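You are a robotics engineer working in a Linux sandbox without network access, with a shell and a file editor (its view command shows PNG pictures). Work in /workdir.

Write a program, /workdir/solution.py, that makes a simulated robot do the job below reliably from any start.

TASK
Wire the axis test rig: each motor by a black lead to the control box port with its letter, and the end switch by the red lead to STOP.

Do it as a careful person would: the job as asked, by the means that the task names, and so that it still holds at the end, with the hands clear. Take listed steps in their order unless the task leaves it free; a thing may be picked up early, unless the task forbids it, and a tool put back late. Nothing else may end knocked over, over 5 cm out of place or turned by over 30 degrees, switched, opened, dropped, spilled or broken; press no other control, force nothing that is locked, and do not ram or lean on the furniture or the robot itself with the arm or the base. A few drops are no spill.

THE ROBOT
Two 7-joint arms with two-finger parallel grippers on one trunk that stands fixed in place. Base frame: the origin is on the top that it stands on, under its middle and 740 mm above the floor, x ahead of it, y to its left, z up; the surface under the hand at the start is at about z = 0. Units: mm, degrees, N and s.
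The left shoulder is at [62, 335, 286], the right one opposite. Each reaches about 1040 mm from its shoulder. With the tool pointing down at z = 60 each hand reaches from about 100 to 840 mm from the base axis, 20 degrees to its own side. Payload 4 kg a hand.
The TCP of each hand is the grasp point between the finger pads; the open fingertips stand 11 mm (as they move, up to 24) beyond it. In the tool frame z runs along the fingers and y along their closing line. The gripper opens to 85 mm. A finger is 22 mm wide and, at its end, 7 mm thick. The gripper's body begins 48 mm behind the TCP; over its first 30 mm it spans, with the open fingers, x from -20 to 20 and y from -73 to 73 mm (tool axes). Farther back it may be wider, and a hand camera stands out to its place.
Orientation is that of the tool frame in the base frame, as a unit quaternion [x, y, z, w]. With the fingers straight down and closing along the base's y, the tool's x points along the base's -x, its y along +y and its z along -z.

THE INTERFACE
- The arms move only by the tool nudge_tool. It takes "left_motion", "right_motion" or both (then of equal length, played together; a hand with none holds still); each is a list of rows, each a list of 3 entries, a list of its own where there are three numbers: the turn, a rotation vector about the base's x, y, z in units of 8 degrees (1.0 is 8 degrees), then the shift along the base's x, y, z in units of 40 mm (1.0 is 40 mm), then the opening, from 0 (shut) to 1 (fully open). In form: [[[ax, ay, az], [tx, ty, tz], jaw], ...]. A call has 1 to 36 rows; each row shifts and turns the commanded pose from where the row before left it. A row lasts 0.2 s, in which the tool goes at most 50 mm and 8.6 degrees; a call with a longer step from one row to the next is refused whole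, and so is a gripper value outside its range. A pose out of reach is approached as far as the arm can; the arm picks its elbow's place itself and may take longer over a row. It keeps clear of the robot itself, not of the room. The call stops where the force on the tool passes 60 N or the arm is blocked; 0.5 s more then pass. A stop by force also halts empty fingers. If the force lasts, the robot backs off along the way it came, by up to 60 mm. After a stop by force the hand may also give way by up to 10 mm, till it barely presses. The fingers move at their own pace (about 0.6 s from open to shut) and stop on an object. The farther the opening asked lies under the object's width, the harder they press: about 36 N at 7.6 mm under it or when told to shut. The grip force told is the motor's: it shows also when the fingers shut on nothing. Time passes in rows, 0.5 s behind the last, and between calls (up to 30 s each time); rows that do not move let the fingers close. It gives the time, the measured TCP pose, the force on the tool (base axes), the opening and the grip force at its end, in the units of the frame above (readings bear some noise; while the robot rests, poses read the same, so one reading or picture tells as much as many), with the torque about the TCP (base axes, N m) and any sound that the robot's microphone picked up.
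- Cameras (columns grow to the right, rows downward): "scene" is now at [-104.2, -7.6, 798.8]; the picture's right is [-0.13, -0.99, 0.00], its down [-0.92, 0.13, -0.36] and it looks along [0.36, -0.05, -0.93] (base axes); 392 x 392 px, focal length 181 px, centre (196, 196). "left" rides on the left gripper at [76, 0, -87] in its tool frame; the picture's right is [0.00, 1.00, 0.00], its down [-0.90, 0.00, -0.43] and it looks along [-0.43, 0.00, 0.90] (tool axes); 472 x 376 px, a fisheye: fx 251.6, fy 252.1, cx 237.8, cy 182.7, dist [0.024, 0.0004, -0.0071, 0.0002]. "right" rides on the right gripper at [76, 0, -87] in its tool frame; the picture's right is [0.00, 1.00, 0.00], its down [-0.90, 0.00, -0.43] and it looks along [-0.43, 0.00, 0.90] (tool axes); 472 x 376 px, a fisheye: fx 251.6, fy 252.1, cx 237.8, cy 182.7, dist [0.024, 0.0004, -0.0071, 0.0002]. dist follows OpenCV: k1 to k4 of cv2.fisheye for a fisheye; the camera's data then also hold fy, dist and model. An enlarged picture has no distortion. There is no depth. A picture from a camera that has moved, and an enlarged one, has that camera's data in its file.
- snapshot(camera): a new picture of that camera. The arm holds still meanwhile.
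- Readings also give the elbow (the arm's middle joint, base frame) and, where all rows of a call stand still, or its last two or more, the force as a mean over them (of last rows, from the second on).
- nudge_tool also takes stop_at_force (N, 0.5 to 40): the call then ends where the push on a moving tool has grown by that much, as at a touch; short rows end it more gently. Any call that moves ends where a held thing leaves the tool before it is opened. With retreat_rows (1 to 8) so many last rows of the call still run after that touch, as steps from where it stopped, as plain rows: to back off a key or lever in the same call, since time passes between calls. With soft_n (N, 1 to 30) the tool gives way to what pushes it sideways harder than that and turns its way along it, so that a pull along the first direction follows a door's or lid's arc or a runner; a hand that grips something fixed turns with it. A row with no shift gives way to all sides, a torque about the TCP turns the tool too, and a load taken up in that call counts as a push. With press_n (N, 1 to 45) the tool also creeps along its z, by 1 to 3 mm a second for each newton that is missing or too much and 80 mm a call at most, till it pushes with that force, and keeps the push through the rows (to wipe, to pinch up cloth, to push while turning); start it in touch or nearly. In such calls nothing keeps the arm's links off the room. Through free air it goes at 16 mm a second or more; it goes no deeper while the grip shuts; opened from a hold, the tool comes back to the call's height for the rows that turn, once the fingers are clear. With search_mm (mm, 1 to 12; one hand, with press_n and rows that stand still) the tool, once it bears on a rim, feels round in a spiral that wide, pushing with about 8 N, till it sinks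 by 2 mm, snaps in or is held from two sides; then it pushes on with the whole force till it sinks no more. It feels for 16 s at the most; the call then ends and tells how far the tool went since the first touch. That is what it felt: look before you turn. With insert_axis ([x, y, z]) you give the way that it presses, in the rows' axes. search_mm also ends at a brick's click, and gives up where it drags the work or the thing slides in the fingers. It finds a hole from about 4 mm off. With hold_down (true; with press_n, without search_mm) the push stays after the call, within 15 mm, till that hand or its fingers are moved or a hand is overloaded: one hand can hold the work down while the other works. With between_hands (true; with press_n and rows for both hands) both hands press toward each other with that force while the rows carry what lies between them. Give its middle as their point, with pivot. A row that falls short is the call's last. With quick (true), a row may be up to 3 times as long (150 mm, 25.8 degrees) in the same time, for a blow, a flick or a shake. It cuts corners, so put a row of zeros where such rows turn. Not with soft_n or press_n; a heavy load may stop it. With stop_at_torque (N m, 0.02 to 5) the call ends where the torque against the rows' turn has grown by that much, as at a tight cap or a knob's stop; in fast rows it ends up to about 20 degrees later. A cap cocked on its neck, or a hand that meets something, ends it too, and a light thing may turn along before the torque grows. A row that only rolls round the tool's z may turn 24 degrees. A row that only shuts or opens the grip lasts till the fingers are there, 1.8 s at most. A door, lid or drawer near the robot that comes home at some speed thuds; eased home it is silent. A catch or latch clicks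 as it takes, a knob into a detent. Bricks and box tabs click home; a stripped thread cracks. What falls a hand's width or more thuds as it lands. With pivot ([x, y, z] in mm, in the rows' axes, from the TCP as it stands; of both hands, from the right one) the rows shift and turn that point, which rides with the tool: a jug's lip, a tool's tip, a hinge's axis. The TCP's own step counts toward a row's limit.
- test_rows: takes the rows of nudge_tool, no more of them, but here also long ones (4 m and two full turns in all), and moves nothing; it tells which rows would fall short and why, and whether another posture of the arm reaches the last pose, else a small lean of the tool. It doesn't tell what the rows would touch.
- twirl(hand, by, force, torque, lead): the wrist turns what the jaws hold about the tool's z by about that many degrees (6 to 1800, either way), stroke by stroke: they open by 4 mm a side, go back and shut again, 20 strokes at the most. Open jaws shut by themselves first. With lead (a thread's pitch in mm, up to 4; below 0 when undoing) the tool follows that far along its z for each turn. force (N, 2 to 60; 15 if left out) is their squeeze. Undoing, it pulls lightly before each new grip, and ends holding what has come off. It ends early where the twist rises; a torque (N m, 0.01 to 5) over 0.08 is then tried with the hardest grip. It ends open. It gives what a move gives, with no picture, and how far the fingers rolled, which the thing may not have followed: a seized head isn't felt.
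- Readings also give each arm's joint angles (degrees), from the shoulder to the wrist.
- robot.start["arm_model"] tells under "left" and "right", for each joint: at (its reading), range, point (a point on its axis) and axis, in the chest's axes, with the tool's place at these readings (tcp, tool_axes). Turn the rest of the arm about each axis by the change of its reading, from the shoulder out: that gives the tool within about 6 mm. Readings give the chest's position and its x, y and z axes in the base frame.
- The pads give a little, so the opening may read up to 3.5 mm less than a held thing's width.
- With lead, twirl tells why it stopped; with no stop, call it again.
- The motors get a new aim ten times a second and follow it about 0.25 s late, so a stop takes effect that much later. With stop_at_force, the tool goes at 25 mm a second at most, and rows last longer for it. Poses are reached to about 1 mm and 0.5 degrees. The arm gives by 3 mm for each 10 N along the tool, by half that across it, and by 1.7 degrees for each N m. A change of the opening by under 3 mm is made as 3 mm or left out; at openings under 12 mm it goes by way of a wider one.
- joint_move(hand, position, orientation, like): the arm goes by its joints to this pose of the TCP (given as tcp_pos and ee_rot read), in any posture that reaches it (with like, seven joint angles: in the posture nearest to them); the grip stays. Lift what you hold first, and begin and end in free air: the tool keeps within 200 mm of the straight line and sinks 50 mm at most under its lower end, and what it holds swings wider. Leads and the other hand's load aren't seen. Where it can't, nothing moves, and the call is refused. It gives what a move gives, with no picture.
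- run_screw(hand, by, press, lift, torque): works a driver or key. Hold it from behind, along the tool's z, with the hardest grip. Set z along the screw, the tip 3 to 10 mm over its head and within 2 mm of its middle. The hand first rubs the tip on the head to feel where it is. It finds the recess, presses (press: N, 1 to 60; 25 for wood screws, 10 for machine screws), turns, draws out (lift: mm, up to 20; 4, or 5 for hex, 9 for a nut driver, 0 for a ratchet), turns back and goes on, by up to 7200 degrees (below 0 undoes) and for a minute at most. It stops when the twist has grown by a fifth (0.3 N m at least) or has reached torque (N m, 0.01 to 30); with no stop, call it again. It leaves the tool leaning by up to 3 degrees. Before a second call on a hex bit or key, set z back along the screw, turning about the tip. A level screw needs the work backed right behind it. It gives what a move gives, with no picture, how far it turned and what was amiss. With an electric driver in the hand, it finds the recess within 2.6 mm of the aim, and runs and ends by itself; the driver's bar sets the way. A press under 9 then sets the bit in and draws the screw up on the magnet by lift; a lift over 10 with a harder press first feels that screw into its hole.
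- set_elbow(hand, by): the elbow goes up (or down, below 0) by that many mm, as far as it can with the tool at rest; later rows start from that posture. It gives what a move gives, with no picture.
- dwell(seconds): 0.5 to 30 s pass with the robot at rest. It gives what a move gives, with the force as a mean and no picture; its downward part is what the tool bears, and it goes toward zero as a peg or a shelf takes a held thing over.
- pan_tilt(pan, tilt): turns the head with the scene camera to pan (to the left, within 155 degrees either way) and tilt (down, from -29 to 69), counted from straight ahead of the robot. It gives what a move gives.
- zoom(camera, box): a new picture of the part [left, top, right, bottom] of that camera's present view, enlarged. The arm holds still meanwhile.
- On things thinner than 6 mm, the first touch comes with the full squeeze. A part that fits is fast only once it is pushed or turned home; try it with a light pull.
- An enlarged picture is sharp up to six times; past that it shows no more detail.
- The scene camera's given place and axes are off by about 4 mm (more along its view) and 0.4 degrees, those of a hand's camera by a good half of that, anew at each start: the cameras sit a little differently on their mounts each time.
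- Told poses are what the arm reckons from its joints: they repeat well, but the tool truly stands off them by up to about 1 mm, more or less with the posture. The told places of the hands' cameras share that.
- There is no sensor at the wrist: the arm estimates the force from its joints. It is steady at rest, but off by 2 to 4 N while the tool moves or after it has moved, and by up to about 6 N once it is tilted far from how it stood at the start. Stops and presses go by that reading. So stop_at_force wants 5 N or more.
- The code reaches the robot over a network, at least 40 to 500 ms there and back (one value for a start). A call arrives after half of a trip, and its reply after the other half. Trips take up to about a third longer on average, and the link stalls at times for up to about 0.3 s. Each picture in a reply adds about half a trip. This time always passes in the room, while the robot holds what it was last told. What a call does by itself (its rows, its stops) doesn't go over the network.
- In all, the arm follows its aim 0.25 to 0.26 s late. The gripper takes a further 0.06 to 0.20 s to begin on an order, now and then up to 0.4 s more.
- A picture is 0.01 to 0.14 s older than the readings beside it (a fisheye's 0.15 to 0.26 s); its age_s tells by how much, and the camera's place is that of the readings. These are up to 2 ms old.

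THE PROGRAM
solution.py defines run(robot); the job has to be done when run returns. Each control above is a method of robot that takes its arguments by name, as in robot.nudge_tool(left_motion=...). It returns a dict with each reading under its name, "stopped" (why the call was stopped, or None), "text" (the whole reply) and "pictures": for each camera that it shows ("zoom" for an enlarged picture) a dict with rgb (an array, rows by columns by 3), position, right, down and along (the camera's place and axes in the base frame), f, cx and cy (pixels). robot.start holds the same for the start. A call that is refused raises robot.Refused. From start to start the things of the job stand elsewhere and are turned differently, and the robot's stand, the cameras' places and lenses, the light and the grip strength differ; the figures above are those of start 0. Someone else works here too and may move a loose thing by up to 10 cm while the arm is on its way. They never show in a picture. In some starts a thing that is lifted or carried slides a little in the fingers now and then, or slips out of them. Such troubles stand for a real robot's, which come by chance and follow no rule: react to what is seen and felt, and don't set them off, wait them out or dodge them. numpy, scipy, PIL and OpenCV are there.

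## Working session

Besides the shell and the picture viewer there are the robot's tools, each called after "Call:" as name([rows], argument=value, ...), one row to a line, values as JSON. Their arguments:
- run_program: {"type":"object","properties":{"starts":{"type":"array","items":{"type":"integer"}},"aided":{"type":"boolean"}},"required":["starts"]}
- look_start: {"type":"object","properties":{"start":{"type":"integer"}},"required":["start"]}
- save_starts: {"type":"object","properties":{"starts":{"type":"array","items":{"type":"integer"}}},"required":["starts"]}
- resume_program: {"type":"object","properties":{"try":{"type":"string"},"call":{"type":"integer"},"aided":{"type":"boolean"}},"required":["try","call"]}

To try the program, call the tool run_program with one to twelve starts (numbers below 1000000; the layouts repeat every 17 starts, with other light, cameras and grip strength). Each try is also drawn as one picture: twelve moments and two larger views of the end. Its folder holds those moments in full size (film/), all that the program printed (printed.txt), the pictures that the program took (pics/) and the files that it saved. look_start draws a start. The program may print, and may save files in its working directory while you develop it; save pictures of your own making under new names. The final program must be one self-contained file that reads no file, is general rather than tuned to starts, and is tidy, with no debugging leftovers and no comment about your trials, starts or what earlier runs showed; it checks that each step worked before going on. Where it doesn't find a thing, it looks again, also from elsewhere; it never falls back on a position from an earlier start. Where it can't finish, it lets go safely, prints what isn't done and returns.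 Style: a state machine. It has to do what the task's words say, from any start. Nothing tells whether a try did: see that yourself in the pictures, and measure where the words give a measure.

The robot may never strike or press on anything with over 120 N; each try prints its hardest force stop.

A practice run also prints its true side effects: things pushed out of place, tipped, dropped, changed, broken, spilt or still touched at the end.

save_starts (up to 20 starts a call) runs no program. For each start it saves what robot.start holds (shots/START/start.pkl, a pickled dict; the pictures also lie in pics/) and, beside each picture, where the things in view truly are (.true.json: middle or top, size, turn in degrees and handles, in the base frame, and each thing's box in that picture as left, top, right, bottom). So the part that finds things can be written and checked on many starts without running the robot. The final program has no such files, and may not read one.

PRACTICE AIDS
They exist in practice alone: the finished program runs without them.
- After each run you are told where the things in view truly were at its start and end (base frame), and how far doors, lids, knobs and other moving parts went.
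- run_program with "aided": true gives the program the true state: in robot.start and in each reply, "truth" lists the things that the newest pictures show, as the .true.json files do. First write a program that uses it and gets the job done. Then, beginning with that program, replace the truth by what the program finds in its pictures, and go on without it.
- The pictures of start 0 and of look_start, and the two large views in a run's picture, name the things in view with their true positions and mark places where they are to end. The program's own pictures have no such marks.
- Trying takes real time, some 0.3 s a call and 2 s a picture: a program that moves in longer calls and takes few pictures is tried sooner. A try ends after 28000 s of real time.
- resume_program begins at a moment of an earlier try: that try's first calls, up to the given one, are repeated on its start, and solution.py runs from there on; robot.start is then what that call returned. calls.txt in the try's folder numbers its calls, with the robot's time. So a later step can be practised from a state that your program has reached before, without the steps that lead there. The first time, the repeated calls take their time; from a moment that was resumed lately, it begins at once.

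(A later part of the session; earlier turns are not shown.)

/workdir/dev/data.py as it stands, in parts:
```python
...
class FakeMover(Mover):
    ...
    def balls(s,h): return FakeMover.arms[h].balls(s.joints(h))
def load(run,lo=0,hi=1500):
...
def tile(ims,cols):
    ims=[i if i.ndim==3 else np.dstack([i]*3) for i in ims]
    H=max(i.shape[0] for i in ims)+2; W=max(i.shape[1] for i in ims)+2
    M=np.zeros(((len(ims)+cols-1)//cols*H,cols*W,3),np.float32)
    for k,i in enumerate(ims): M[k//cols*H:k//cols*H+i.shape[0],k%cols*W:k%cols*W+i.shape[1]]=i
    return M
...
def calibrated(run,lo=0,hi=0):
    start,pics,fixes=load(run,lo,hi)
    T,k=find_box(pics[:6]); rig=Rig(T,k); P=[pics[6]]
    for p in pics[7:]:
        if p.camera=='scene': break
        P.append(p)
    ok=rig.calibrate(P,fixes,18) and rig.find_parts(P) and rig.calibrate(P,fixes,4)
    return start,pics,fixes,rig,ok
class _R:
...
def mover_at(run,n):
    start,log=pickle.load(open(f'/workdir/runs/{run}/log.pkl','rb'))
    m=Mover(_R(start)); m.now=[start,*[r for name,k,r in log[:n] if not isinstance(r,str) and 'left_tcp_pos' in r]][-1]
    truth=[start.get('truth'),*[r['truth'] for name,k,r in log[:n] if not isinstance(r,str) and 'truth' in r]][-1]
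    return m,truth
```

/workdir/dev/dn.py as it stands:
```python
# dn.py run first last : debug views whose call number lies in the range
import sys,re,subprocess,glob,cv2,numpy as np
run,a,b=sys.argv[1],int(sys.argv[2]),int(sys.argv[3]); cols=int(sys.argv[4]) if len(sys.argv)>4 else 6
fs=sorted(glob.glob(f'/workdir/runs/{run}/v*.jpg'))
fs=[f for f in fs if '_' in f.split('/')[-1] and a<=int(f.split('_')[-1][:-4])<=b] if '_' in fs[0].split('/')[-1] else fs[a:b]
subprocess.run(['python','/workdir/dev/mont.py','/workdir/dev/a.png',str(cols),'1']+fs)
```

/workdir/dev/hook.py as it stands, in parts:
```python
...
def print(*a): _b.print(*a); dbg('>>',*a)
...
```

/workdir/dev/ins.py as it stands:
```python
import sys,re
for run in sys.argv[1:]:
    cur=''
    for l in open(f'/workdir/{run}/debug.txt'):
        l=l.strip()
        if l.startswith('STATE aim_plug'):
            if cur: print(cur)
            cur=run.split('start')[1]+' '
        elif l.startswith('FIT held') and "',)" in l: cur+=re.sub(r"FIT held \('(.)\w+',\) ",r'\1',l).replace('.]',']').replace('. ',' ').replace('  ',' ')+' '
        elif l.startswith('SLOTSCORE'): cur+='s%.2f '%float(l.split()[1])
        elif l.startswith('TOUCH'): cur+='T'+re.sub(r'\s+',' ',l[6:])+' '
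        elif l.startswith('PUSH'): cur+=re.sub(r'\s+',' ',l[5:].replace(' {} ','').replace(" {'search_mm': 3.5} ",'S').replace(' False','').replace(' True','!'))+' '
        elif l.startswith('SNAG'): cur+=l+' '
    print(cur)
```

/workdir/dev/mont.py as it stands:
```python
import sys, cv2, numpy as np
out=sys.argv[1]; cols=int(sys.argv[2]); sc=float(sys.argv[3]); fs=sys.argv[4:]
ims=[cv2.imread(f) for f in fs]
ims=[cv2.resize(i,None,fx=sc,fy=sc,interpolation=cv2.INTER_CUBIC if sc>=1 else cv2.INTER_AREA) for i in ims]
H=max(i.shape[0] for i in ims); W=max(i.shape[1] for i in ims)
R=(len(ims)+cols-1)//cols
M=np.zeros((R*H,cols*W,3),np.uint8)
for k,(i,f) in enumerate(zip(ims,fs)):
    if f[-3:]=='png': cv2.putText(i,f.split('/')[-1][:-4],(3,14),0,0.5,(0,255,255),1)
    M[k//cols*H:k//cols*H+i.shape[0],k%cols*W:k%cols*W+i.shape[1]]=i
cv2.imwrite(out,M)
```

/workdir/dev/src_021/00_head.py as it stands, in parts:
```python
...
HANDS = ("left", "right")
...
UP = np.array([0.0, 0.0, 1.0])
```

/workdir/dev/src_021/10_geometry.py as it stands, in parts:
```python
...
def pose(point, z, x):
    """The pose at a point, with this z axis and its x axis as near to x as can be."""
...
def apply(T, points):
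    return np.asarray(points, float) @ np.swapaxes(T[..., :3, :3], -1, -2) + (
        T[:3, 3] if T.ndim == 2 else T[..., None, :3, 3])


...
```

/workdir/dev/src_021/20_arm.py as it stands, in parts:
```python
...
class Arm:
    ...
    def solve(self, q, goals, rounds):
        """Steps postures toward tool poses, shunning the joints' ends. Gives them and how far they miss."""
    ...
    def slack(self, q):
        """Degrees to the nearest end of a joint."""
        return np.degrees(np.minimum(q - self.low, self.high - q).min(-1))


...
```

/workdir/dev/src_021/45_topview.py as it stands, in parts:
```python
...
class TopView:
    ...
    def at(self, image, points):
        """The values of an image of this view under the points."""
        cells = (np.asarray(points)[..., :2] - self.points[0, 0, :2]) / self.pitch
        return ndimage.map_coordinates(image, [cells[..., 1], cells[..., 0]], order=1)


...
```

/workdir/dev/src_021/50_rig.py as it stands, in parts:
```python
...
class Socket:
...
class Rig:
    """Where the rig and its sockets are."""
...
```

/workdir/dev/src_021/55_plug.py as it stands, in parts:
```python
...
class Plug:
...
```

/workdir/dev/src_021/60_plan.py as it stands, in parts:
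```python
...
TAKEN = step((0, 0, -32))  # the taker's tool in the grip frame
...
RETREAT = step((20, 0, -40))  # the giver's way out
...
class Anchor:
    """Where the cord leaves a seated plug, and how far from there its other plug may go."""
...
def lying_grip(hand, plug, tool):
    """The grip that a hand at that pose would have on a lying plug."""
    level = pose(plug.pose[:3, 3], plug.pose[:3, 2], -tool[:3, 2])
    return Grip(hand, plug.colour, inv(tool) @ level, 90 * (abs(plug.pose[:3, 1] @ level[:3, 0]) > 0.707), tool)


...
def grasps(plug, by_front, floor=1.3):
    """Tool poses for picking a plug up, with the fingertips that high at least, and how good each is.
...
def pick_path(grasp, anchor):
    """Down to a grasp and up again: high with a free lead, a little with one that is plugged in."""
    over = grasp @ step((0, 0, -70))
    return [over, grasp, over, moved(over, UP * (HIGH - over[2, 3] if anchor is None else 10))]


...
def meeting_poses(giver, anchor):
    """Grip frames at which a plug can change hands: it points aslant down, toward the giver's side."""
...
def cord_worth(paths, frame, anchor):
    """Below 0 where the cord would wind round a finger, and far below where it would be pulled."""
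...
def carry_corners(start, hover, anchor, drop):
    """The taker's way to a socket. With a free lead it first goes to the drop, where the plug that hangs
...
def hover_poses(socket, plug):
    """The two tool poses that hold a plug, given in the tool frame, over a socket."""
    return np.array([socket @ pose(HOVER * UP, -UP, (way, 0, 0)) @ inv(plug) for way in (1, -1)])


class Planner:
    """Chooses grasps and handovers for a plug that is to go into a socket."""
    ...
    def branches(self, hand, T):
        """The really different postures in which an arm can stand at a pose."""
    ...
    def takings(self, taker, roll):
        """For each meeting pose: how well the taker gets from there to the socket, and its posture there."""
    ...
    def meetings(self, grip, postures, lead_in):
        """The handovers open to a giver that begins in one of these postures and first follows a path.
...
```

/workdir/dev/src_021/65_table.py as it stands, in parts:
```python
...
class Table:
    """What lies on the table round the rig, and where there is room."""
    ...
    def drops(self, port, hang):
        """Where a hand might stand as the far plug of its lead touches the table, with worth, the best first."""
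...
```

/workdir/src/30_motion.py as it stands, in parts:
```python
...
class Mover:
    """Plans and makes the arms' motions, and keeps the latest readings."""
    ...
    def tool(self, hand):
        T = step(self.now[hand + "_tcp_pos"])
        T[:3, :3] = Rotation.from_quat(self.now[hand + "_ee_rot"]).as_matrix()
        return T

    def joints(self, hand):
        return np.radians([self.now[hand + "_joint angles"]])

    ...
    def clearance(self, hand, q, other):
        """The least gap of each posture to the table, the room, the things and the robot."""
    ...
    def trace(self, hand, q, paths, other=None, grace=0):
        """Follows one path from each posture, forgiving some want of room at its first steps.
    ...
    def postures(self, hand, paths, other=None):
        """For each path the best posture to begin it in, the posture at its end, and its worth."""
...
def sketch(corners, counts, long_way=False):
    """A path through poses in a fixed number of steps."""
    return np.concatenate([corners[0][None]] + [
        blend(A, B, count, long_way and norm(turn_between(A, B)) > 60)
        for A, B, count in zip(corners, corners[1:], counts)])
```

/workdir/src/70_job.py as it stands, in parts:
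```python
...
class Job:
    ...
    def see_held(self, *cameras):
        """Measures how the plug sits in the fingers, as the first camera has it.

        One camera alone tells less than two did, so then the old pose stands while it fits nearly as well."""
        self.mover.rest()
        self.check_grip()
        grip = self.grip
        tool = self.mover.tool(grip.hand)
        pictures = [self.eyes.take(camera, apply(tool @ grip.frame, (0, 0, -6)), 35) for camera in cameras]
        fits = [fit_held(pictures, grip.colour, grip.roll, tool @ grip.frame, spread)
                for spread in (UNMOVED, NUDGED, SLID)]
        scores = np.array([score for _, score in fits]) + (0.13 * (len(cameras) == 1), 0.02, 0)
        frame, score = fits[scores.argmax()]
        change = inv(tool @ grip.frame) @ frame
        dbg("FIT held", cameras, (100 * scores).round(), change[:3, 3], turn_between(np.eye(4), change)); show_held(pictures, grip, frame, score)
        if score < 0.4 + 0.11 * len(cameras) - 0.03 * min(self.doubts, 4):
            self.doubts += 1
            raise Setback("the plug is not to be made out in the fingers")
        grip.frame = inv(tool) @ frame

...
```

```bash
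cd /workdir; cat > /tmp/q.py <<'E'
exec(open('/workdir/dev/data.py').read())
start,rp,so,now=pickle.load(open('/tmp/s8.pkl','rb'))
rig=Rig(rp,3); rig.parts=[Socket(*s) for s in so[4:]]
m=Mover(_R(start)); m.now=now; m.things=[rig.body]
tg=min(rig.parts,key=lambda s:s.spot[0])
anchor=Anchor(apply(rig.at(rig.ports[1]),39*UP),240)
pl=Planner(m,rig.at(tg),anchor,[(0,None)])
for xx in ((-0.2,-1,0),(0,0,1)):
  plug=Plug('white',pose((400.5,23,7.6),(1,-0.2,-0.2),xx))
  poses,bonus=grasps(plug,True)
  paths=np.array([sketch(pick_path(T,anchor),(1,1,4)) for T in poses])
  b,_,w=m.postures('left',paths); print(w.round(1),bonus.round(1))
  for k in np.argsort(-w-bonus)[:3]:
    g=lying_grip('left',plug,poses[k]); br=pl.branches('left',paths[k,0])
    f=pl.meetings(g,br,paths[k]); print(k,g.roll,len(br),len(f),[round(x[0],2) for x in f[:3]])
  tk,tq=pl.takings('right',g.roll)
  goals=meeting_poses('left',anchor)@inv(g.frame)
  for lw in (False,True):
    ways=np.array([sketch([paths[k,-1],T],(12,),lw) for T in goals]); P=np.concatenate([np.tile(paths[k],(len(ways),1,1,1)),ways,np.stack([goals@RETREAT,goals],1)],1)
    for q in br:
        e=m.trace('left',np.tile(q,(len(P),1)),P)[1]; cw=cord_worth(ways,g.frame,anchor)
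        print(lw,np.degrees(q).round(),(e>0).sum(),((e>0)&(tk>-5)).sum(),((e>0)&(tk>-5)&(cw>-5)).sum())
E
timeout 300 python /tmp/q.py
```

```text
[2.6 2.6 2.6 2.6 2.6 2.6 2.6 2.6 2.6 2.5 2.6 2.6 2.7 2.6 2.7] [-0.  -0.8 -0.8 -0.6 -1.8 -1.8 -0.2 -0.8 -0.8 -1.5 -3.  -3.  -0.4 -1.  -1. ]
0 90 2 12 [np.float64(0.68), np.float64(0.68), np.float64(0.6)]
6 90 2 12 [np.float64(0.71), np.float64(0.7), np.float64(0.69)]
12 90 2 12 [np.float64(0.75), np.float64(0.74), np.float64(0.72)]
False [ 45.  32.   0. 107.   5.  36. -37.] 162 101 101
False [   3.   82. -101.  106.   85.   99.  -98.] 132 73 73
True [ 45.  32.   0. 107.   5.  36. -37.] 100 60 60
True [   3.   82. -101.  106.   85.   99.  -98.] 125 84 84
[2.6 2.6 2.6 2.6 2.6 2.6 2.6 2.6 2.6 2.5 2.6 2.6 2.7 2.6 2.7] [-0.  -0.9 -0.9 -0.6 -1.9 -1.9 -0.2 -0.8 -0.8 -1.5 -3.1 -3.1 -0.4 -1.  -1. ]
0 0 2 12 [np.float64(0.52), np.float64(0.5), np.float64(0.47)]
6 0 2 12 [np.float64(0.56), np.float64(0.56), np.float64(0.54)]
12 0 2 12 [np.float64(0.63), np.float64(0.61), np.float64(0.58)]
False [ 45.  32.   0. 107.   5.  36. -37.] 162 101 101
False [   3.   82. -101.  106.   85.   99.  -98.] 132 73 73
True [ 45.  32.   0. 107.   5.  36. -37.] 100 59 59
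True [   3.   82. -101.  106.   85.   99.  -98.] 125 83 83
```

```bash
cd /workdir; awk '/^  #/{k=substr($1,2)+0} k>=510 && k<=710 && /^(PICK|TARGET|DROP|HANG|COVERED)/' runs/021_start6/debug.txt | sed 's/np.float64//g; s/array//g' | cut -c1-330; awk '/^  #/{k=substr($1,2)+0} (k>=538 && k<=559 || k>=689&&k<=717) && /joint|nudge/' runs/021_start6/debug.txt | cut -c1-140 | awk 'NR<12 || NR>18'
```

```text
TARGET [-90.  67.  56.] [((0.0), ([439.7, 294.5, 290. ])), ((-0.007248579351239459), ([468.9, 217.3, 290. ])), ((-0.08453719219350886), ([440.4, 211.9, 290. ])), ((-0.15823742575566824), ([414.8, 279.7, 290. ])), ((-0.18225082350070243), ([441.3, 139.4, 290. ]))]
PICK left [532.   89.5   5.5] 0.2517681582167999 True
HANG 290.0 true [([ -11.2,    8.3, -262.4])]
COVERED 5.310036603807349 0.0045625623559575135
TARGET [-90.  67.  56.] [((0.0), ([439.7, 294.5, 290. ])), ((-0.007137519358265343), ([468.9, 217.3, 290. ])), ((-0.08382849423203631), ([440.4, 211.9, 290. ])), ((-0.12504177898550595), ([469.9, 134.7, 290. ])), ((-0.13017741757581058), ([442.6,  56.7, 290. ]))]
PICK left [415.   -9.5   5.5] 0.789813005816867 True
HANG 284.0 true [([  -6.9,   10. , -263.2])]
COVERED 11.195070372342315 0.2939926053399395
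TARGET [-90.  67.  56.] [((0.0), ([439.7, 294.5, 290. ])), ((-0.148608880494847), ([414.8, 279.7, 290. ])), ((-0.20615532174934137), ([442.6,  56.7, 290. ])), ((-0.2984195481624011), ([417.3,  70.9, 290. ])), ((-0.29860437171780096), ([389.8, 264.9, 290. ]))]
PICK right [401.5 -41.    5.5] 0.5981719542407502 True
HANG 258.0 true [([  -3. ,  -13.1, -246.1])]
COVERED 6.038512098782152 0.01225367646330294
  #538 nudge l {'stop_at_force': 9} t1145.4 p[520.6, 18.9, 417.2] F[-3.2, -1.2, -1.7] w15.9 q[-2, 23, -14, 82, -52, 72, -84] 
  #539 nudge r  t1147.3 p[380.0, -500.1, 339.6] F[0.2, 0.3, 0.8] w38.0 q[-27, 7, 2, 93, 0, 80, -107] 
  #541 nudge r  t1154.6 p[519.3, -53.1, 485.4] F[1.2, -1.4, -0.1] w38.0 q[-8, 27, -40, 55, -14, 88, 62] 
  #545 nudge r {'stop_at_force': 9} t1166.6 p[519.5, -27.3, 448.8] F[-1.3, -0.6, 1.9] w37.6 q[-7, 27, -40, 62, -13, 80, 63] 
  #546 nudge r {'stop_at_force': 9} t1168.2 p[519.9, -18.9, 436.1] F[1.0, -1.0, 3.2] w38.0 q[-6, 27, -40, 64, -13, 77, 63] 
  #547 nudge r  t1169.6 p[519.8, -19.0, 435.9] F[1.0, -1.0, 2.7] w15.9 q[-6, 27, -40, 64, -13, 77, 63] 
  #548 nudge l  t1170.9 p[520.3, 18.9, 417.4] F[-1.8, -0.7, -0.8] w28.1 q[-2, 23, -14, 82, -52, 72, -84] 
  #550 nudge l {'stop_at_force': 9} t1173.8 p[521.0, 63.2, 424.6] F[-2.3, -1.7, -2.9] w28.1 q[-7, 22, -13, 82, -52, 77, -82] 
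  #554 nudge l  t1181.9 p[520.8, 62.8, 424.5] F[-2.2, -1.6, -2.8] w28.1 q[-7, 22, -13, 82, -52, 77, -82] 
  #556 nudge l {'stop_at_force': 9} t1185.3 p[520.5, 112.2, 458.5] F[-2.5, -0.9, -4.8] w28.1 q[-12, 21, -11, 77, -51, 86, -83] 
  #558 nudge l  t1189.1 p[380.9, 500.2, 339.6] F[-3.1, -1.3, 0.1] w28.1 q[-24, 7, 5, 93, -1, 80, -61] 
  #698 nudge r  t1515.2 p[519.2, -19.5, 417.1] F[0.4, -0.8, 0.8] w28.1 q[28, 23, 30, 84, -67, 84, -77] 
  #700 nudge r {'stop_at_force': 9} t1518.1 p[518.7, -63.6, 423.9] F[1.2, 0.4, -0.5] w28.1 q[23, 22, 31, 84, -66, 89, -75] 
  #704 nudge r  t1526.2 p[518.7, -63.2, 423.8] F[1.1, 0.4, -0.6] w28.1 q[23, 22, 31, 84, -66, 89, -75] 
  #706 nudge r {'stop_at_force': 9} t1529.7 p[518.6, -113.0, 458.4] F[0.0, 0.1, 0.0] w28.1 q[17, 21, 32, 79, -64, 97, -76] 
  #707 joint r  t1533.9 p[380.1, -499.8, 339.9] F[1.4, -1.3, 1.6] w28.1 q[-22, 7, 7, 93, -1, 80, -106] 
  #708 nudge r  t1535.3 p[380.1, -499.9, 339.8] F[1.4, -1.4, 1.5] w85.2 q[-22, 7, 7, 93, -1, 80, -106] 
  #717 nudge l {'stop_at_force': 9} t1567.8 p[234.8, 172.8, 119.1] F[-1.8, -1.7, -2.2] w15.9 q[-7, 21, -61, 138, 33, 37, -1] 
```

```bash
cd /workdir; cat > /tmp/q.py <<'E'
exec(open('/workdir/dev/data.py').read())
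run='021_start6'
start,pics,fixes,rig,ok=calibrated(run,500,566)
m0,_=mover_at(run,510); m0.things=[rig.body]
m,truth=mover_at(run,566); m.things=[rig.body]
tb=Table([p for p in pics if 500<p.n<=511][:6],rig,m0)
so=rig.at(rig.ports[0]); print(so[:3,3])
d0=tb.drops(so,265); tb.mover=m; d1=tb.drops(so,265); print(d0,d1,sep='\n')
pl=Planner(m0,so,None,d0)
for h in HANDS:
    w,q=pl.takings(h,0); print(h,(w>-5).sum(),w.max())
plug=inv(TAKEN)
hovers=hover_poses(so,plug); h='right'
for hv in hovers:
  for _,drop in d0[:3]+d1[:2]:
    for lw in (False,True):
        P=sketch(carry_corners(m.tool(h),hv,None,drop),(12,2,2,2),lw); q=m.joints(h); out=[]
        for T in P:
            q,miss=m.arms[h].solve(q,T[None],4); out.append((m.clearance(h,q,m.balls('left'))[0],m.arms[h].slack(q)[0],miss[0]))
        out=np.array(out); print(hv[:2,0].round(1),drop,lw,'clear',out[:,0].min().round(),out[:,0].argmin(),'slack',out[:,1].min().round(),out[:,1].argmin(),'miss',out[:,2].max().round(),out[:,2].argmax())
E
timeout 300 python /tmp/q.py | sed 's/np.float64//g; s/array//g'
```

```text
[235.21 173.15  56.48]
[((0.0), ([439.7 , 294.52, 290.  ])), ((-0.007248498279626481), ([468.88, 217.26, 290.  ])), ((-0.08453719307988916), ([440.39, 211.88, 290.  ])), ((-0.15823742567344867), ([414.76, 279.72, 290.  ])), ((-0.18225082132235348), ([441.26, 139.37, 290.  ]))]
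[((0.0), ([439.7 , 294.52, 290.  ])), ((-0.007137377105228437), ([468.88, 217.26, 290.  ])), ((-0.0838284338345302), ([440.39, 211.88, 290.  ])), ((-0.15796461061537093), ([414.76, 279.72, 290.  ])), ((-0.18125417932971155), ([441.26, 139.37, 290.  ]))]
left 80 0.09689119452025216
right 66 -0.2942956870546778
[ 0.2 -1. ] [439.7  294.52 290.  ] False clear 43.0 18 slack 0.0 9 miss 209.0 12
[ 0.2 -1. ] [439.7  294.52 290.  ] True clear 43.0 18 slack 0.0 9 miss 274.0 12
[ 0.2 -1. ] [468.88 217.26 290.  ] False clear 43.0 18 slack 0.0 10 miss 119.0 12
[ 0.2 -1. ] [468.88 217.26 290.  ] True clear 43.0 18 slack 0.0 9 miss 280.0 13
[ 0.2 -1. ] [440.39 211.88 290.  ] False clear 43.0 18 slack 0.0 11 miss 71.0 12
[ 0.2 -1. ] [440.39 211.88 290.  ] True clear 43.0 18 slack 0.0 9 miss 270.0 12
[ 0.2 -1. ] [439.7  294.52 290.  ] False clear 43.0 18 slack 0.0 9 miss 209.0 12
[ 0.2 -1. ] [439.7  294.52 290.  ] True clear 43.0 18 slack 0.0 9 miss 274.0 12
[ 0.2 -1. ] [468.88 217.26 290.  ] False clear 43.0 18 slack 0.0 10 miss 119.0 12
[ 0.2 -1. ] [468.88 217.26 290.  ] True clear 43.0 18 slack 0.0 9 miss 280.0 13
[-0.2  1. ] [439.7  294.52 290.  ] False clear 43.0 18 slack 0.0 7 miss 378.0 12
[-0.2  1. ] [439.7  294.52 290.  ] True clear 43.0 18 slack 0.0 7 miss 378.0 12
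[-0.2  1. ] [468.88 217.26 290.  ] False clear 43.0 18 slack 0.0 8 miss 282.0 12
[-0.2  1. ] [468.88 217.26 290.  ] True clear 43.0 18 slack 0.0 8 miss 282.0 12
[-0.2  1. ] [440.39 211.88 290.  ] False clear 43.0 18 slack 0.0 9 miss 241.0 12
[-0.2  1. ] [440.39 211.88 290.  ] True clear 43.0 18 slack 0.0 9 miss 241.0 12
[-0.2  1. ] [439.7  294.52 290.  ] False clear 43.0 18 slack 0.0 7 miss 378.0 12
[-0.2  1. ] [439.7  294.52 290.  ] True clear 43.0 18 slack 0.0 7 miss 378.0 12
[-0.2  1. ] [468.88 217.26 290.  ] False clear 43.0 18 slack 0.0 8 miss 282.0 12
[-0.2  1. ] [468.88 217.26 290.  ] True clear 43.0 18 slack 0.0 8 miss 282.0 12
```

```bash
cd /workdir; python dev/ins.py runs/021_start12 | tail -9 | cut -c1-330; python dev/ins.py runs/021_start7 | cut -c1-330; python dev/ins.py runs/021_start8 | cut -c1-330 | sed -n 5,7p;  awk '/^  #/{k=substr($1,2)+0} k>=585 && k<=622' runs/021_start12/debug.txt | grep -v test | cut -c1-130 | sed -n '10,40p'
```

```text
12 r[92 82 80] [ 0 -0 0] [0 0.2 0 ] s0.67 T[-0.3 0.2 -5.7] 12[-0.1 0.3 -4.4] 25[0.3 0.3 0.7]! 
12 l[91 81 79] [ 0 0 -0] [0.1 0.2 0.1] s0.98 T[-0.4 0.1 -3.8] 12[-0.4 -0. -3.7] 25[-0.1 0.2 0.6]! 
12 l[77 67 65] [-0 -0 -0] [0 0 0] s0.19 T[-0. -0.5 -5.7] 12[-0.1 -0.4 -5.1] 25[ 0.2 -0.8 0.8]! SNAG [ 0.3  3.8 -2.8] SNAG [-0.1  1.2 -2.2] SNAG [ 0.9  1.6 -1.7] SNAG [ 1.5  3.7 -0.9] SNAG [-3.7  6.2 -2. ] 
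12 r[68 77 76] [-2 -0.1 -1.1] [-0 -7  0.6] s0.07 T[ 1.4 0.3 -11.6] 12[ 0.9 0.1 -7.5] 20S[-0.7 1.8 -6.4] 25[-1.5 1.9 -4.8] 35[-1.6 2.5 -4.3] 45[-1.9 2.3 -2.5] 
12 r[69 74 73] [-0.4 0 -0.8] [ 0.5 1.2 -0.9] s0.14 T[ 0.9 -0.2 -10.5] 12[-0.1 0.2 -6.9] 20S[-1.8 1.7 -5.9] 25[-2.5 2.1 -4.2] 35[-2.7 2. -2.8] 45[-2.7 2.1 -1.8] 
12 r[84 75 73] [-0.2 -0.1 -0.1] [-0  0.5 0.1] s0.21 T[ 0.2 0.6 -6.3] 12[ 0.2 0.6 -6.3] 25[ 0.1 0.7 -6.3] 
12 r[87 76 74] [-0 0 -0] [-0  0.1 0.1] s0.42 T[ 0.8 0.7 -6.3] 12[ 0.5 0.8 -6.3] 25[ 0.5 0.9 -6.3] 
12 r[67 57 56] [-0 -0 -0] [-0.1 0  0 ] s0.75 T[ 0.3 0.4 -7.7] 12[ 0.2 0.6 -7.4] 20S[ 0.2 -0.2 0. ]! 
12 l[74 65 64] [0.1 0 0 ] [-0  0.1 0 ] s0.98 T[-0.3 -0. -7. ] 12[ 0. -0.3 -5.4] 25[ 0.3 -0.4 0.1]! 
7 r[77 66 65] [-0 -0 -0] [-0.1 -0.1 -0 ] s0.98 T[-0.1 -0.2 -6.8] 12[-0.3 -0.6 -6. ] 25[-1.1 -0.9 -4.4] 35[-2.3 -1.2 -2.6] 45[-2.6 -0.8 9.9]! 
7 l[76 67 67] [ 0 0 -0] [ 0 -0 -0] s0.98 T[-0.2 -0.3 -6.3] 12[-0.3 -0. -5.6] 25[0.1 0.1 0.7]! 
7 r[62 58 57] [-0.1 -0.2 -0.1] [-0.1 0.1 -0 ] 
7 l[76 66 64] [-0  0.1 -0 ] [ 0.1 0 -0 ] s0.98 T[ 0.1 -0.2 -3.8] 12[ 0.4 -0.1 -2.3] 25[ 0.2 -0.1 1.9]! 
7 r[53 53 56] [-3.9 -0.4 -1.5] [ 0.2 -24  -2 ] s0.98 T[ 4.8 -0. -10.3] 12[ 4.5 -0. -10.3] 20S[ 7. -0.1 -1.3] 25[ 7.6 0. -0.2] 35[10.3 -0.1 4.6] 45[ 8.5 -1.1 8.4] 
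7 r[70 65 60] [-0.1 0.1 -0.1] [ 0.1 0 -0 ] s0.99 T[ 1.1 0. -7.1] 12[ 1. 0.2 -6.3] 25[ 3.1 -0.4 -4.7] 
7 r[72 68 68] [-0.4 -0.1 -0.2] [-0.1 -0.2 0.1] s0.98 T[ 1. -0.2 -7.3] 12[ 1.3 0.2 -7.1] 20S[ 5.6 1. -4.3] 25[ 8.5 0.8 -2.5] 35[14.6 0.3 5.6] 
7 r[74 66 61] [-0.1 -0 -0.1] [-0 -0 0] s0.99 T[ 0.8 0.3 -6. ] 12[ 1. 0.4 -5.7] 25[ 4.6 0.9 -1.9] 35[5.2 0.6 0.8] 45[ 3.3 -0. 14.6]! 
7 r[83 73 71] [ 0.1 -0  0 ] [ 0.1 0 -0.1] s0.96 T[ 0.4 -0.3 -6.5] 12[ 0.2 -0.3 -6.3] 25[ 0.5 -0.4 -0.2]! 
7 l[91 81 80] [-0  0.1 -0 ] [-0.1 -0  0.1] s0.98 T[-0.3 -0. -3.6] 12[-0.1 0.1 1.1]! 
7 l[68 64 63] [0.1 0.1 0 ] [0.1 0.2 0 ] s0.97 T[ 0.4 -0.4 -5.9] 12[ 0.4 -0.4 -5.9] 25[ 0.5 -0.5 -5.9] 
7 l[67 64 63] [-0 0 -0] [0 0.2 0 ] s0.97 T[-0.8 -0.3 -5.4] 12[-0.6 0.1 -4.2] 25[-0.3 -0. 2.1]! 
7 r[76 66 64] [-0 -0 -0] [ 0.1 -0.1 -0.1] s0.97 T[ 0.2 -0.2 -5.3] 12[ 0.2 -0.2 -5.3] 25[0.2 0. 0.2]! 
8 r[37 54 59] [-1.9 -0.7 -0.7] [ 2.2 -34.4  0.5] s0.97 T[ 1.9 -0.7 -5.2] 12[ 1.1 -0.2 -5.4] 25[-3.6 0.2 -3.5] 35[-7.1 0.4 -1.2] 45[-12.9 0. 1.3] 
8 l[73 79 77] [-1.6 -0.1 -1 ] [-0.1 -5.7 0.4] s0.69 T[ 0.9 0.4 -7.6] 12[ 0.4 0.2 -7.5] 20S[-2.1 -0.8 -2.5] 25[-2.2 -0.8 -2.4] 35[-2.2 -0.9 -1.2] 45[-2.3 -0.6 5.4]! 
8 r[75 68 66] [-0.1 0.1 0 ] [ 0 -0.3 -0 ] s0.68 T[ 2.6 -1.3 -10.6] 12[ 3. -2.7 -9.5] 20S[2. 0.2 1.1]! 
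  #590 nudge l {'press_n': 12} t1221.4 p[263.4, 142.6, 96.1] F[-0.1, 2.8, 11.7] w16.0 q[40, 18, -3, 134, 2, 27, 40] 
PUSH 12 {} [-0.1 -0.4 -5.1] False
  #591 nudge l {'press_n': 25} t1224.1 p[263.9, 142.4, 90.2] F[-1.9, 4.2, 25.4] w16.0 q[40, 20, -3, 135, 2, 26, 40] ['heard: snap'
PUSH 25 {} [ 0.2 -0.8  0.8] True
  #592 nudge l  t1225.1 p[263.9, 142.5, 90.2] F[0.7, 1.8, 4.1] w16.0 q[40, 20, -3, 135, 2, 26, 40] 
STATE release
  #593 nudge l  t1226.4 p[263.7, 142.5, 89.2] F[1.0, 1.6, 0.9] w28.0 q[40, 20, -3, 135, 2, 26, 40] 
  #594 nudge l {'stop_at_force': 7} t1231.2 p[269.6, 79.8, 132.3] F[-0.2, 3.0, -1.2] w28.0 q[46, 18, -4, 123, 2, 39, 33] 
  #596 nudge l {'stop_at_force': 6} t1233.3 p[269.0, 80.0, 144.1] F[0.3, 3.8, -2.8] w27.7 q[46, 16, -4, 123, 2, 41, 33] ['stopped 
SNAG [ 0.3  3.8 -2.8]
  #597 nudge l  t1234.7 p[269.7, 79.0, 114.7] F[1.0, 0.8, 1.9] w28.0 q[46, 20, -4, 124, 3, 35, 32] 
  #598 nudge l {'stop_at_force': 7} t1237.4 p[268.2, 80.9, 113.8] F[1.8, 0.6, 0.9] w28.0 q[28, 23, -28, 125, 17, 36, 97] 
  #599 nudge l {'stop_at_force': 7} t1239.8 p[229.1, 70.6, 114.0] F[1.8, 1.4, 0.6] w28.0 q[36, 21, -26, 127, 16, 34, 92] 
  #601 nudge l {'stop_at_force': 6} t1243.0 p[229.3, 70.1, 157.9] F[-0.1, 1.2, -2.2] w27.7 q[32, 15, -30, 123, 11, 44, 96] ['stopp
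SNAG [-0.1  1.2 -2.2]
  #602 nudge l  t1244.4 p[229.1, 70.7, 127.8] F[1.4, 0.7, 1.3] w28.0 q[34, 19, -28, 126, 14, 37, 93] 
  #603 nudge l {'stop_at_force': 7} t1245.9 p[229.3, 70.5, 128.1] F[-0.5, 0.3, 1.3] w28.0 q[10, 14, -43, 145, 5, 4, 111] ['left ha
  #604 nudge l {'stop_at_force': 7} t1251.0 p[211.2, 64.0, 129.1] F[1.2, 2.2, 0.8] w28.0 q[-8, 37, -86, 145, 85, 35, 21] ['left ha
  #606 nudge l {'stop_at_force': 6} t1253.0 p[211.6, 63.2, 140.8] F[0.9, 1.6, -1.7] w27.7 q[-11, 36, -90, 143, 76, 36, 29] ['stopp
SNAG [ 0.9  1.6 -1.7]
  #607 nudge l  t1254.3 p[212.0, 62.6, 122.7] F[0.9, 1.9, 1.5] w28.0 q[-6, 40, -86, 145, 86, 38, 20] ['left hand out of reach, app
  #608 nudge l {'stop_at_force': 7} t1258.6 p[213.7, 62.4, 111.7] F[0.2, 4.6, 0.0] w27.2 q[-4, 45, -86, 145, 89, 42, -114] ['left 
  #609 nudge l {'stop_at_force': 7} t1260.9 p[246.6, 40.1, 124.4] F[1.2, 2.0, 1.1] w28.0 q[-7, 46, -86, 138, 82, 44, -101] 
  #611 nudge l {'stop_at_force': 6} t1264.0 p[246.2, 41.8, 163.5] F[1.5, 3.7, -0.9] w27.7 q[-13, 44, -95, 135, 70, 47, -91] ['stop
SNAG [ 1.5  3.7 -0.9]
  #612 nudge l  t1265.4 p[246.2, 40.3, 134.8] F[1.8, 1.2, 1.8] w28.0 q[-8, 45, -88, 137, 78, 43, -98] 
  #613 nudge l {'stop_at_force': 7} t1267.2 p[246.7, 41.9, 132.6] F[0.7, 1.8, 2.1] w28.0 q[-35, 83, -91, 138, 76, 34, -59] 
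  #614 nudge l {'stop_at_force': 7} t1269.5 p[278.5, 21.6, 143.2] F[-3.7, 3.8, -1.4] w27.7 q[-32, 83, -93, 131, 70, 37, -53] 
  #616 nudge l {'stop_at_force': 6} t1271.6 p[277.7, 23.2, 156.8] F[-3.7, 6.2, -2.0] w27.7 q[-32, 82, -95, 131, 68, 39, -53] ['sto
SNAG [-3.7  6.2 -2. ]
  #617 nudge l  t1273.0 p[280.3, 20.7, 129.6] F[0.8, 0.0, 6.3] w28.3 q[-32, 84, -90, 131, 72, 36, -53] 
```

```bash
cd /workdir; python dev/dn.py 021_start12 615 800 6
```

```text
(no output)
```

View /workdir/dev/a.png

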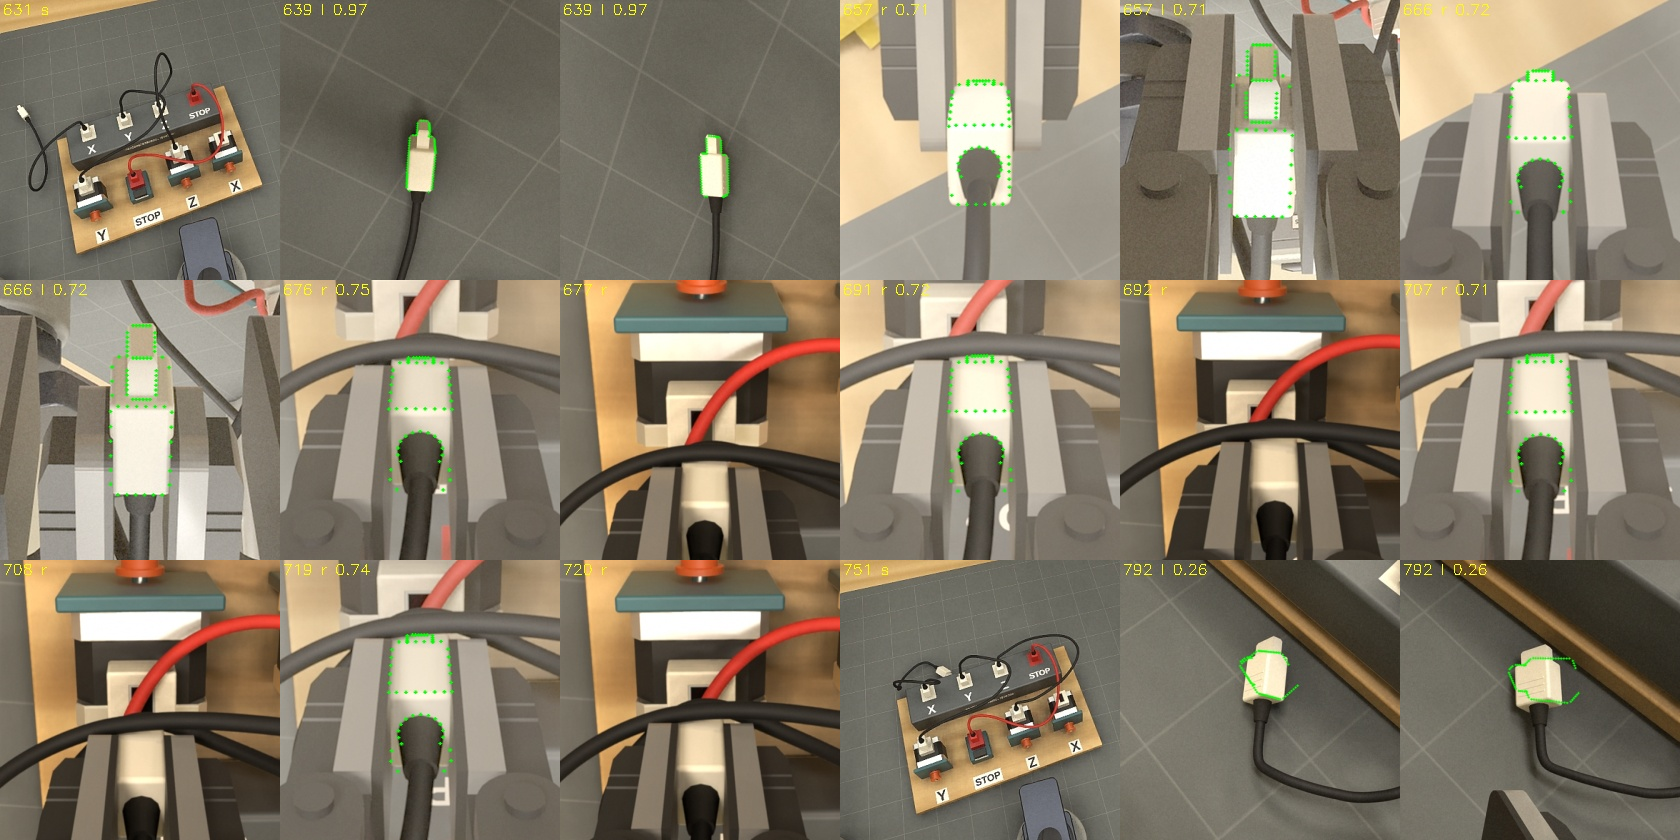

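```bash
cd /workdir; for r in runs/015_* runs/017_* runs/020_* runs/021_*; do awk -v r=${r#runs/} '/^TARGET/{t=$2 $3 $4} /^STATE/{if(n)printf "%s %s %s snags %d; ",r,s,tt,n; n=0; s=$2; tt=t; if(s=="release")k++} /^SNAG/{n++} END{if(k)printf "(%d) ",k}' $r/debug.txt; done; echo; python dev/dn.py 021_start7 340 735 8; python - <<'E'
import cv2; im=cv2.imread('/workdir/dev/a.png'); print(im.shape)
E
grep -E "FIT held" runs/021_start7/debug.txt | sed "s/FIT held //; s/'//g" | cut -c1-100 | sed -n 7,32p
```

```text
(5) (2) (5) (2) (2) (3) 017_start0 release [90.67.56.] snags 2; (5) (5) (3) 017_start3 release [35.9-19. snags 2; (8) (6) 017_start5 release [-90.67.56.] snags 2; 017_start5 release [108.4-18.967. snags 2; (8) (6) (1) (1) 020_start2 release [36.-19. snags 1; (2) (2) (1) 021_start0 release [90.67.56.] snags 1; (5) (8) 021_start12 release [-90.67.56.] snags 5; (9) 021_start14 release [36.-18.9 snags 1; 021_start14 release [-35.9-29.50.1] snags 1; (8) 021_start15 release [-36.-29.50.] snags 2; 021_start15 release [108.2-18.967.5] snags 3; (8) (8) (8) (8) 
(1680, 2240, 3)
(right, left) [66. 80. 78.] [-1.4  0.5 -0.1] [-0.8 -2.2 -0.9]
(right, left) [65. 71. 69.] [-0.2 -0.1  0.7] [1.4 0.8 0.4]
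(right,) [62. 58. 57.] [-0.1 -0.2 -0.1] [-0.1  0.1 -0. ]
(left, right) [61. 79. 77.] [2.6 0.2 0.8] [0.4 2.8 0.1]
(left, right) [60. 69. 67.] [-1.   0.4  0.4] [-0.3  0.6 -0.3]
(left,) [76. 66. 64.] [-0.   0.1 -0. ] [ 0.1  0.  -0. ]
(right, left) [70. 82. 80.] [ 0.6 -0.6  0.3] [-0.6  0.3  0.1]
(right, left) [73. 77. 74.] [-0.3  0.1  0.2] [ 0.6 -0.7 -0.3]
(right,) [53. 53. 56.] [-3.9 -0.4 -1.5] [  0.2 -24.   -2. ]
(right, left) [60. 74. 75.] [ 0.1 -0.5  0.5] [0.2 1.1 6.3]
(right, left) [71. 76. 76.] [-0.1  0.2  0.2] [ 0.   0.  -2.1]
(right,) [70. 65. 60.] [-0.1  0.1 -0.1] [ 0.1  0.  -0. ]
(right,) [72. 68. 68.] [-0.4 -0.1 -0.2] [-0.1 -0.2  0.1]
(right, left) [43. 58. 57.] [-2.  -0.1 -0.4] [-0.9 -8.8  0.3]
(right, left) [46. 57. 61.] [-3.1  1.  -1.2] [ 2.  -6.4 -4.1]
(right, left) [61. 65. 70.] [1.9 0.2 1.9] [-0.   7.   2.2]
(right,) [74. 66. 61.] [-0.1 -0.  -0.1] [-0. -0.  0.]
(right, left) [68. 78. 76.] [ 0.4  0.4 -0.2] [ 0.4 -1.4  1. ]
(right, left) [74. 82. 80.] [-0.3  0.2  0.3] [-0.2  1.9 -0.7]
(right,) [83. 73. 71.] [ 0.1 -0.   0. ] [ 0.1  0.  -0.1]
(left, right) [42. 66. 65.] [0.8 0.2 0.6] [-1.  -1.7 -0.8]
(left, right) [69. 84. 82.] [1.1 0.2 1. ] [ 0.9  2.3 -0.1]
(left,) [91. 81. 80.] [-0.   0.1 -0. ] [-0.1 -0.   0.1]
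(left, right) [58. 70. 68.] [1.1 0.3 1. ] [ 0.5 -1.1  0. ]
(left, right) [61. 67. 66.] [-0.1  0.7  0.4] [-1.   0.7 -0.6]
(left,) [68. 64. 63.] [0.1 0.1 0. ] [0.1 0.2 0. ]
```

```bash
cd /workdir; ls runs/021_start7/v*.jpg | awk -F'[_.]' '{n=$(NF-1)+0; if((n>=175&&n<=206)||(n>=330&&n<=360)||(n>=485&&n<=510)||(n>=560&&n<=600)||(n>=708&&n<=732))print}' > /tmp/l; python dev/mont.py dev/a.png 7 0.85 $(cat /tmp/l); grep -h "gripper_force" -m0 /dev/null; python - <<'E'
import pickle
for s in (7,12,6,0):
    start,log=pickle.load(open(f'/workdir/runs/021_start{s}/log.pkl','rb'))
    print(s,[max(r[h+'_gripper_force'] for _,_,r in log if not isinstance(r,str) and 'time' in r and h+'_gripper_force' in r) for h in('left','right')])
E
```

```text
7 [33.6, 33.6]
12 [37.7, 37.4]
6 [32.5, 32.6]
0 [36.6, 36.4]
```

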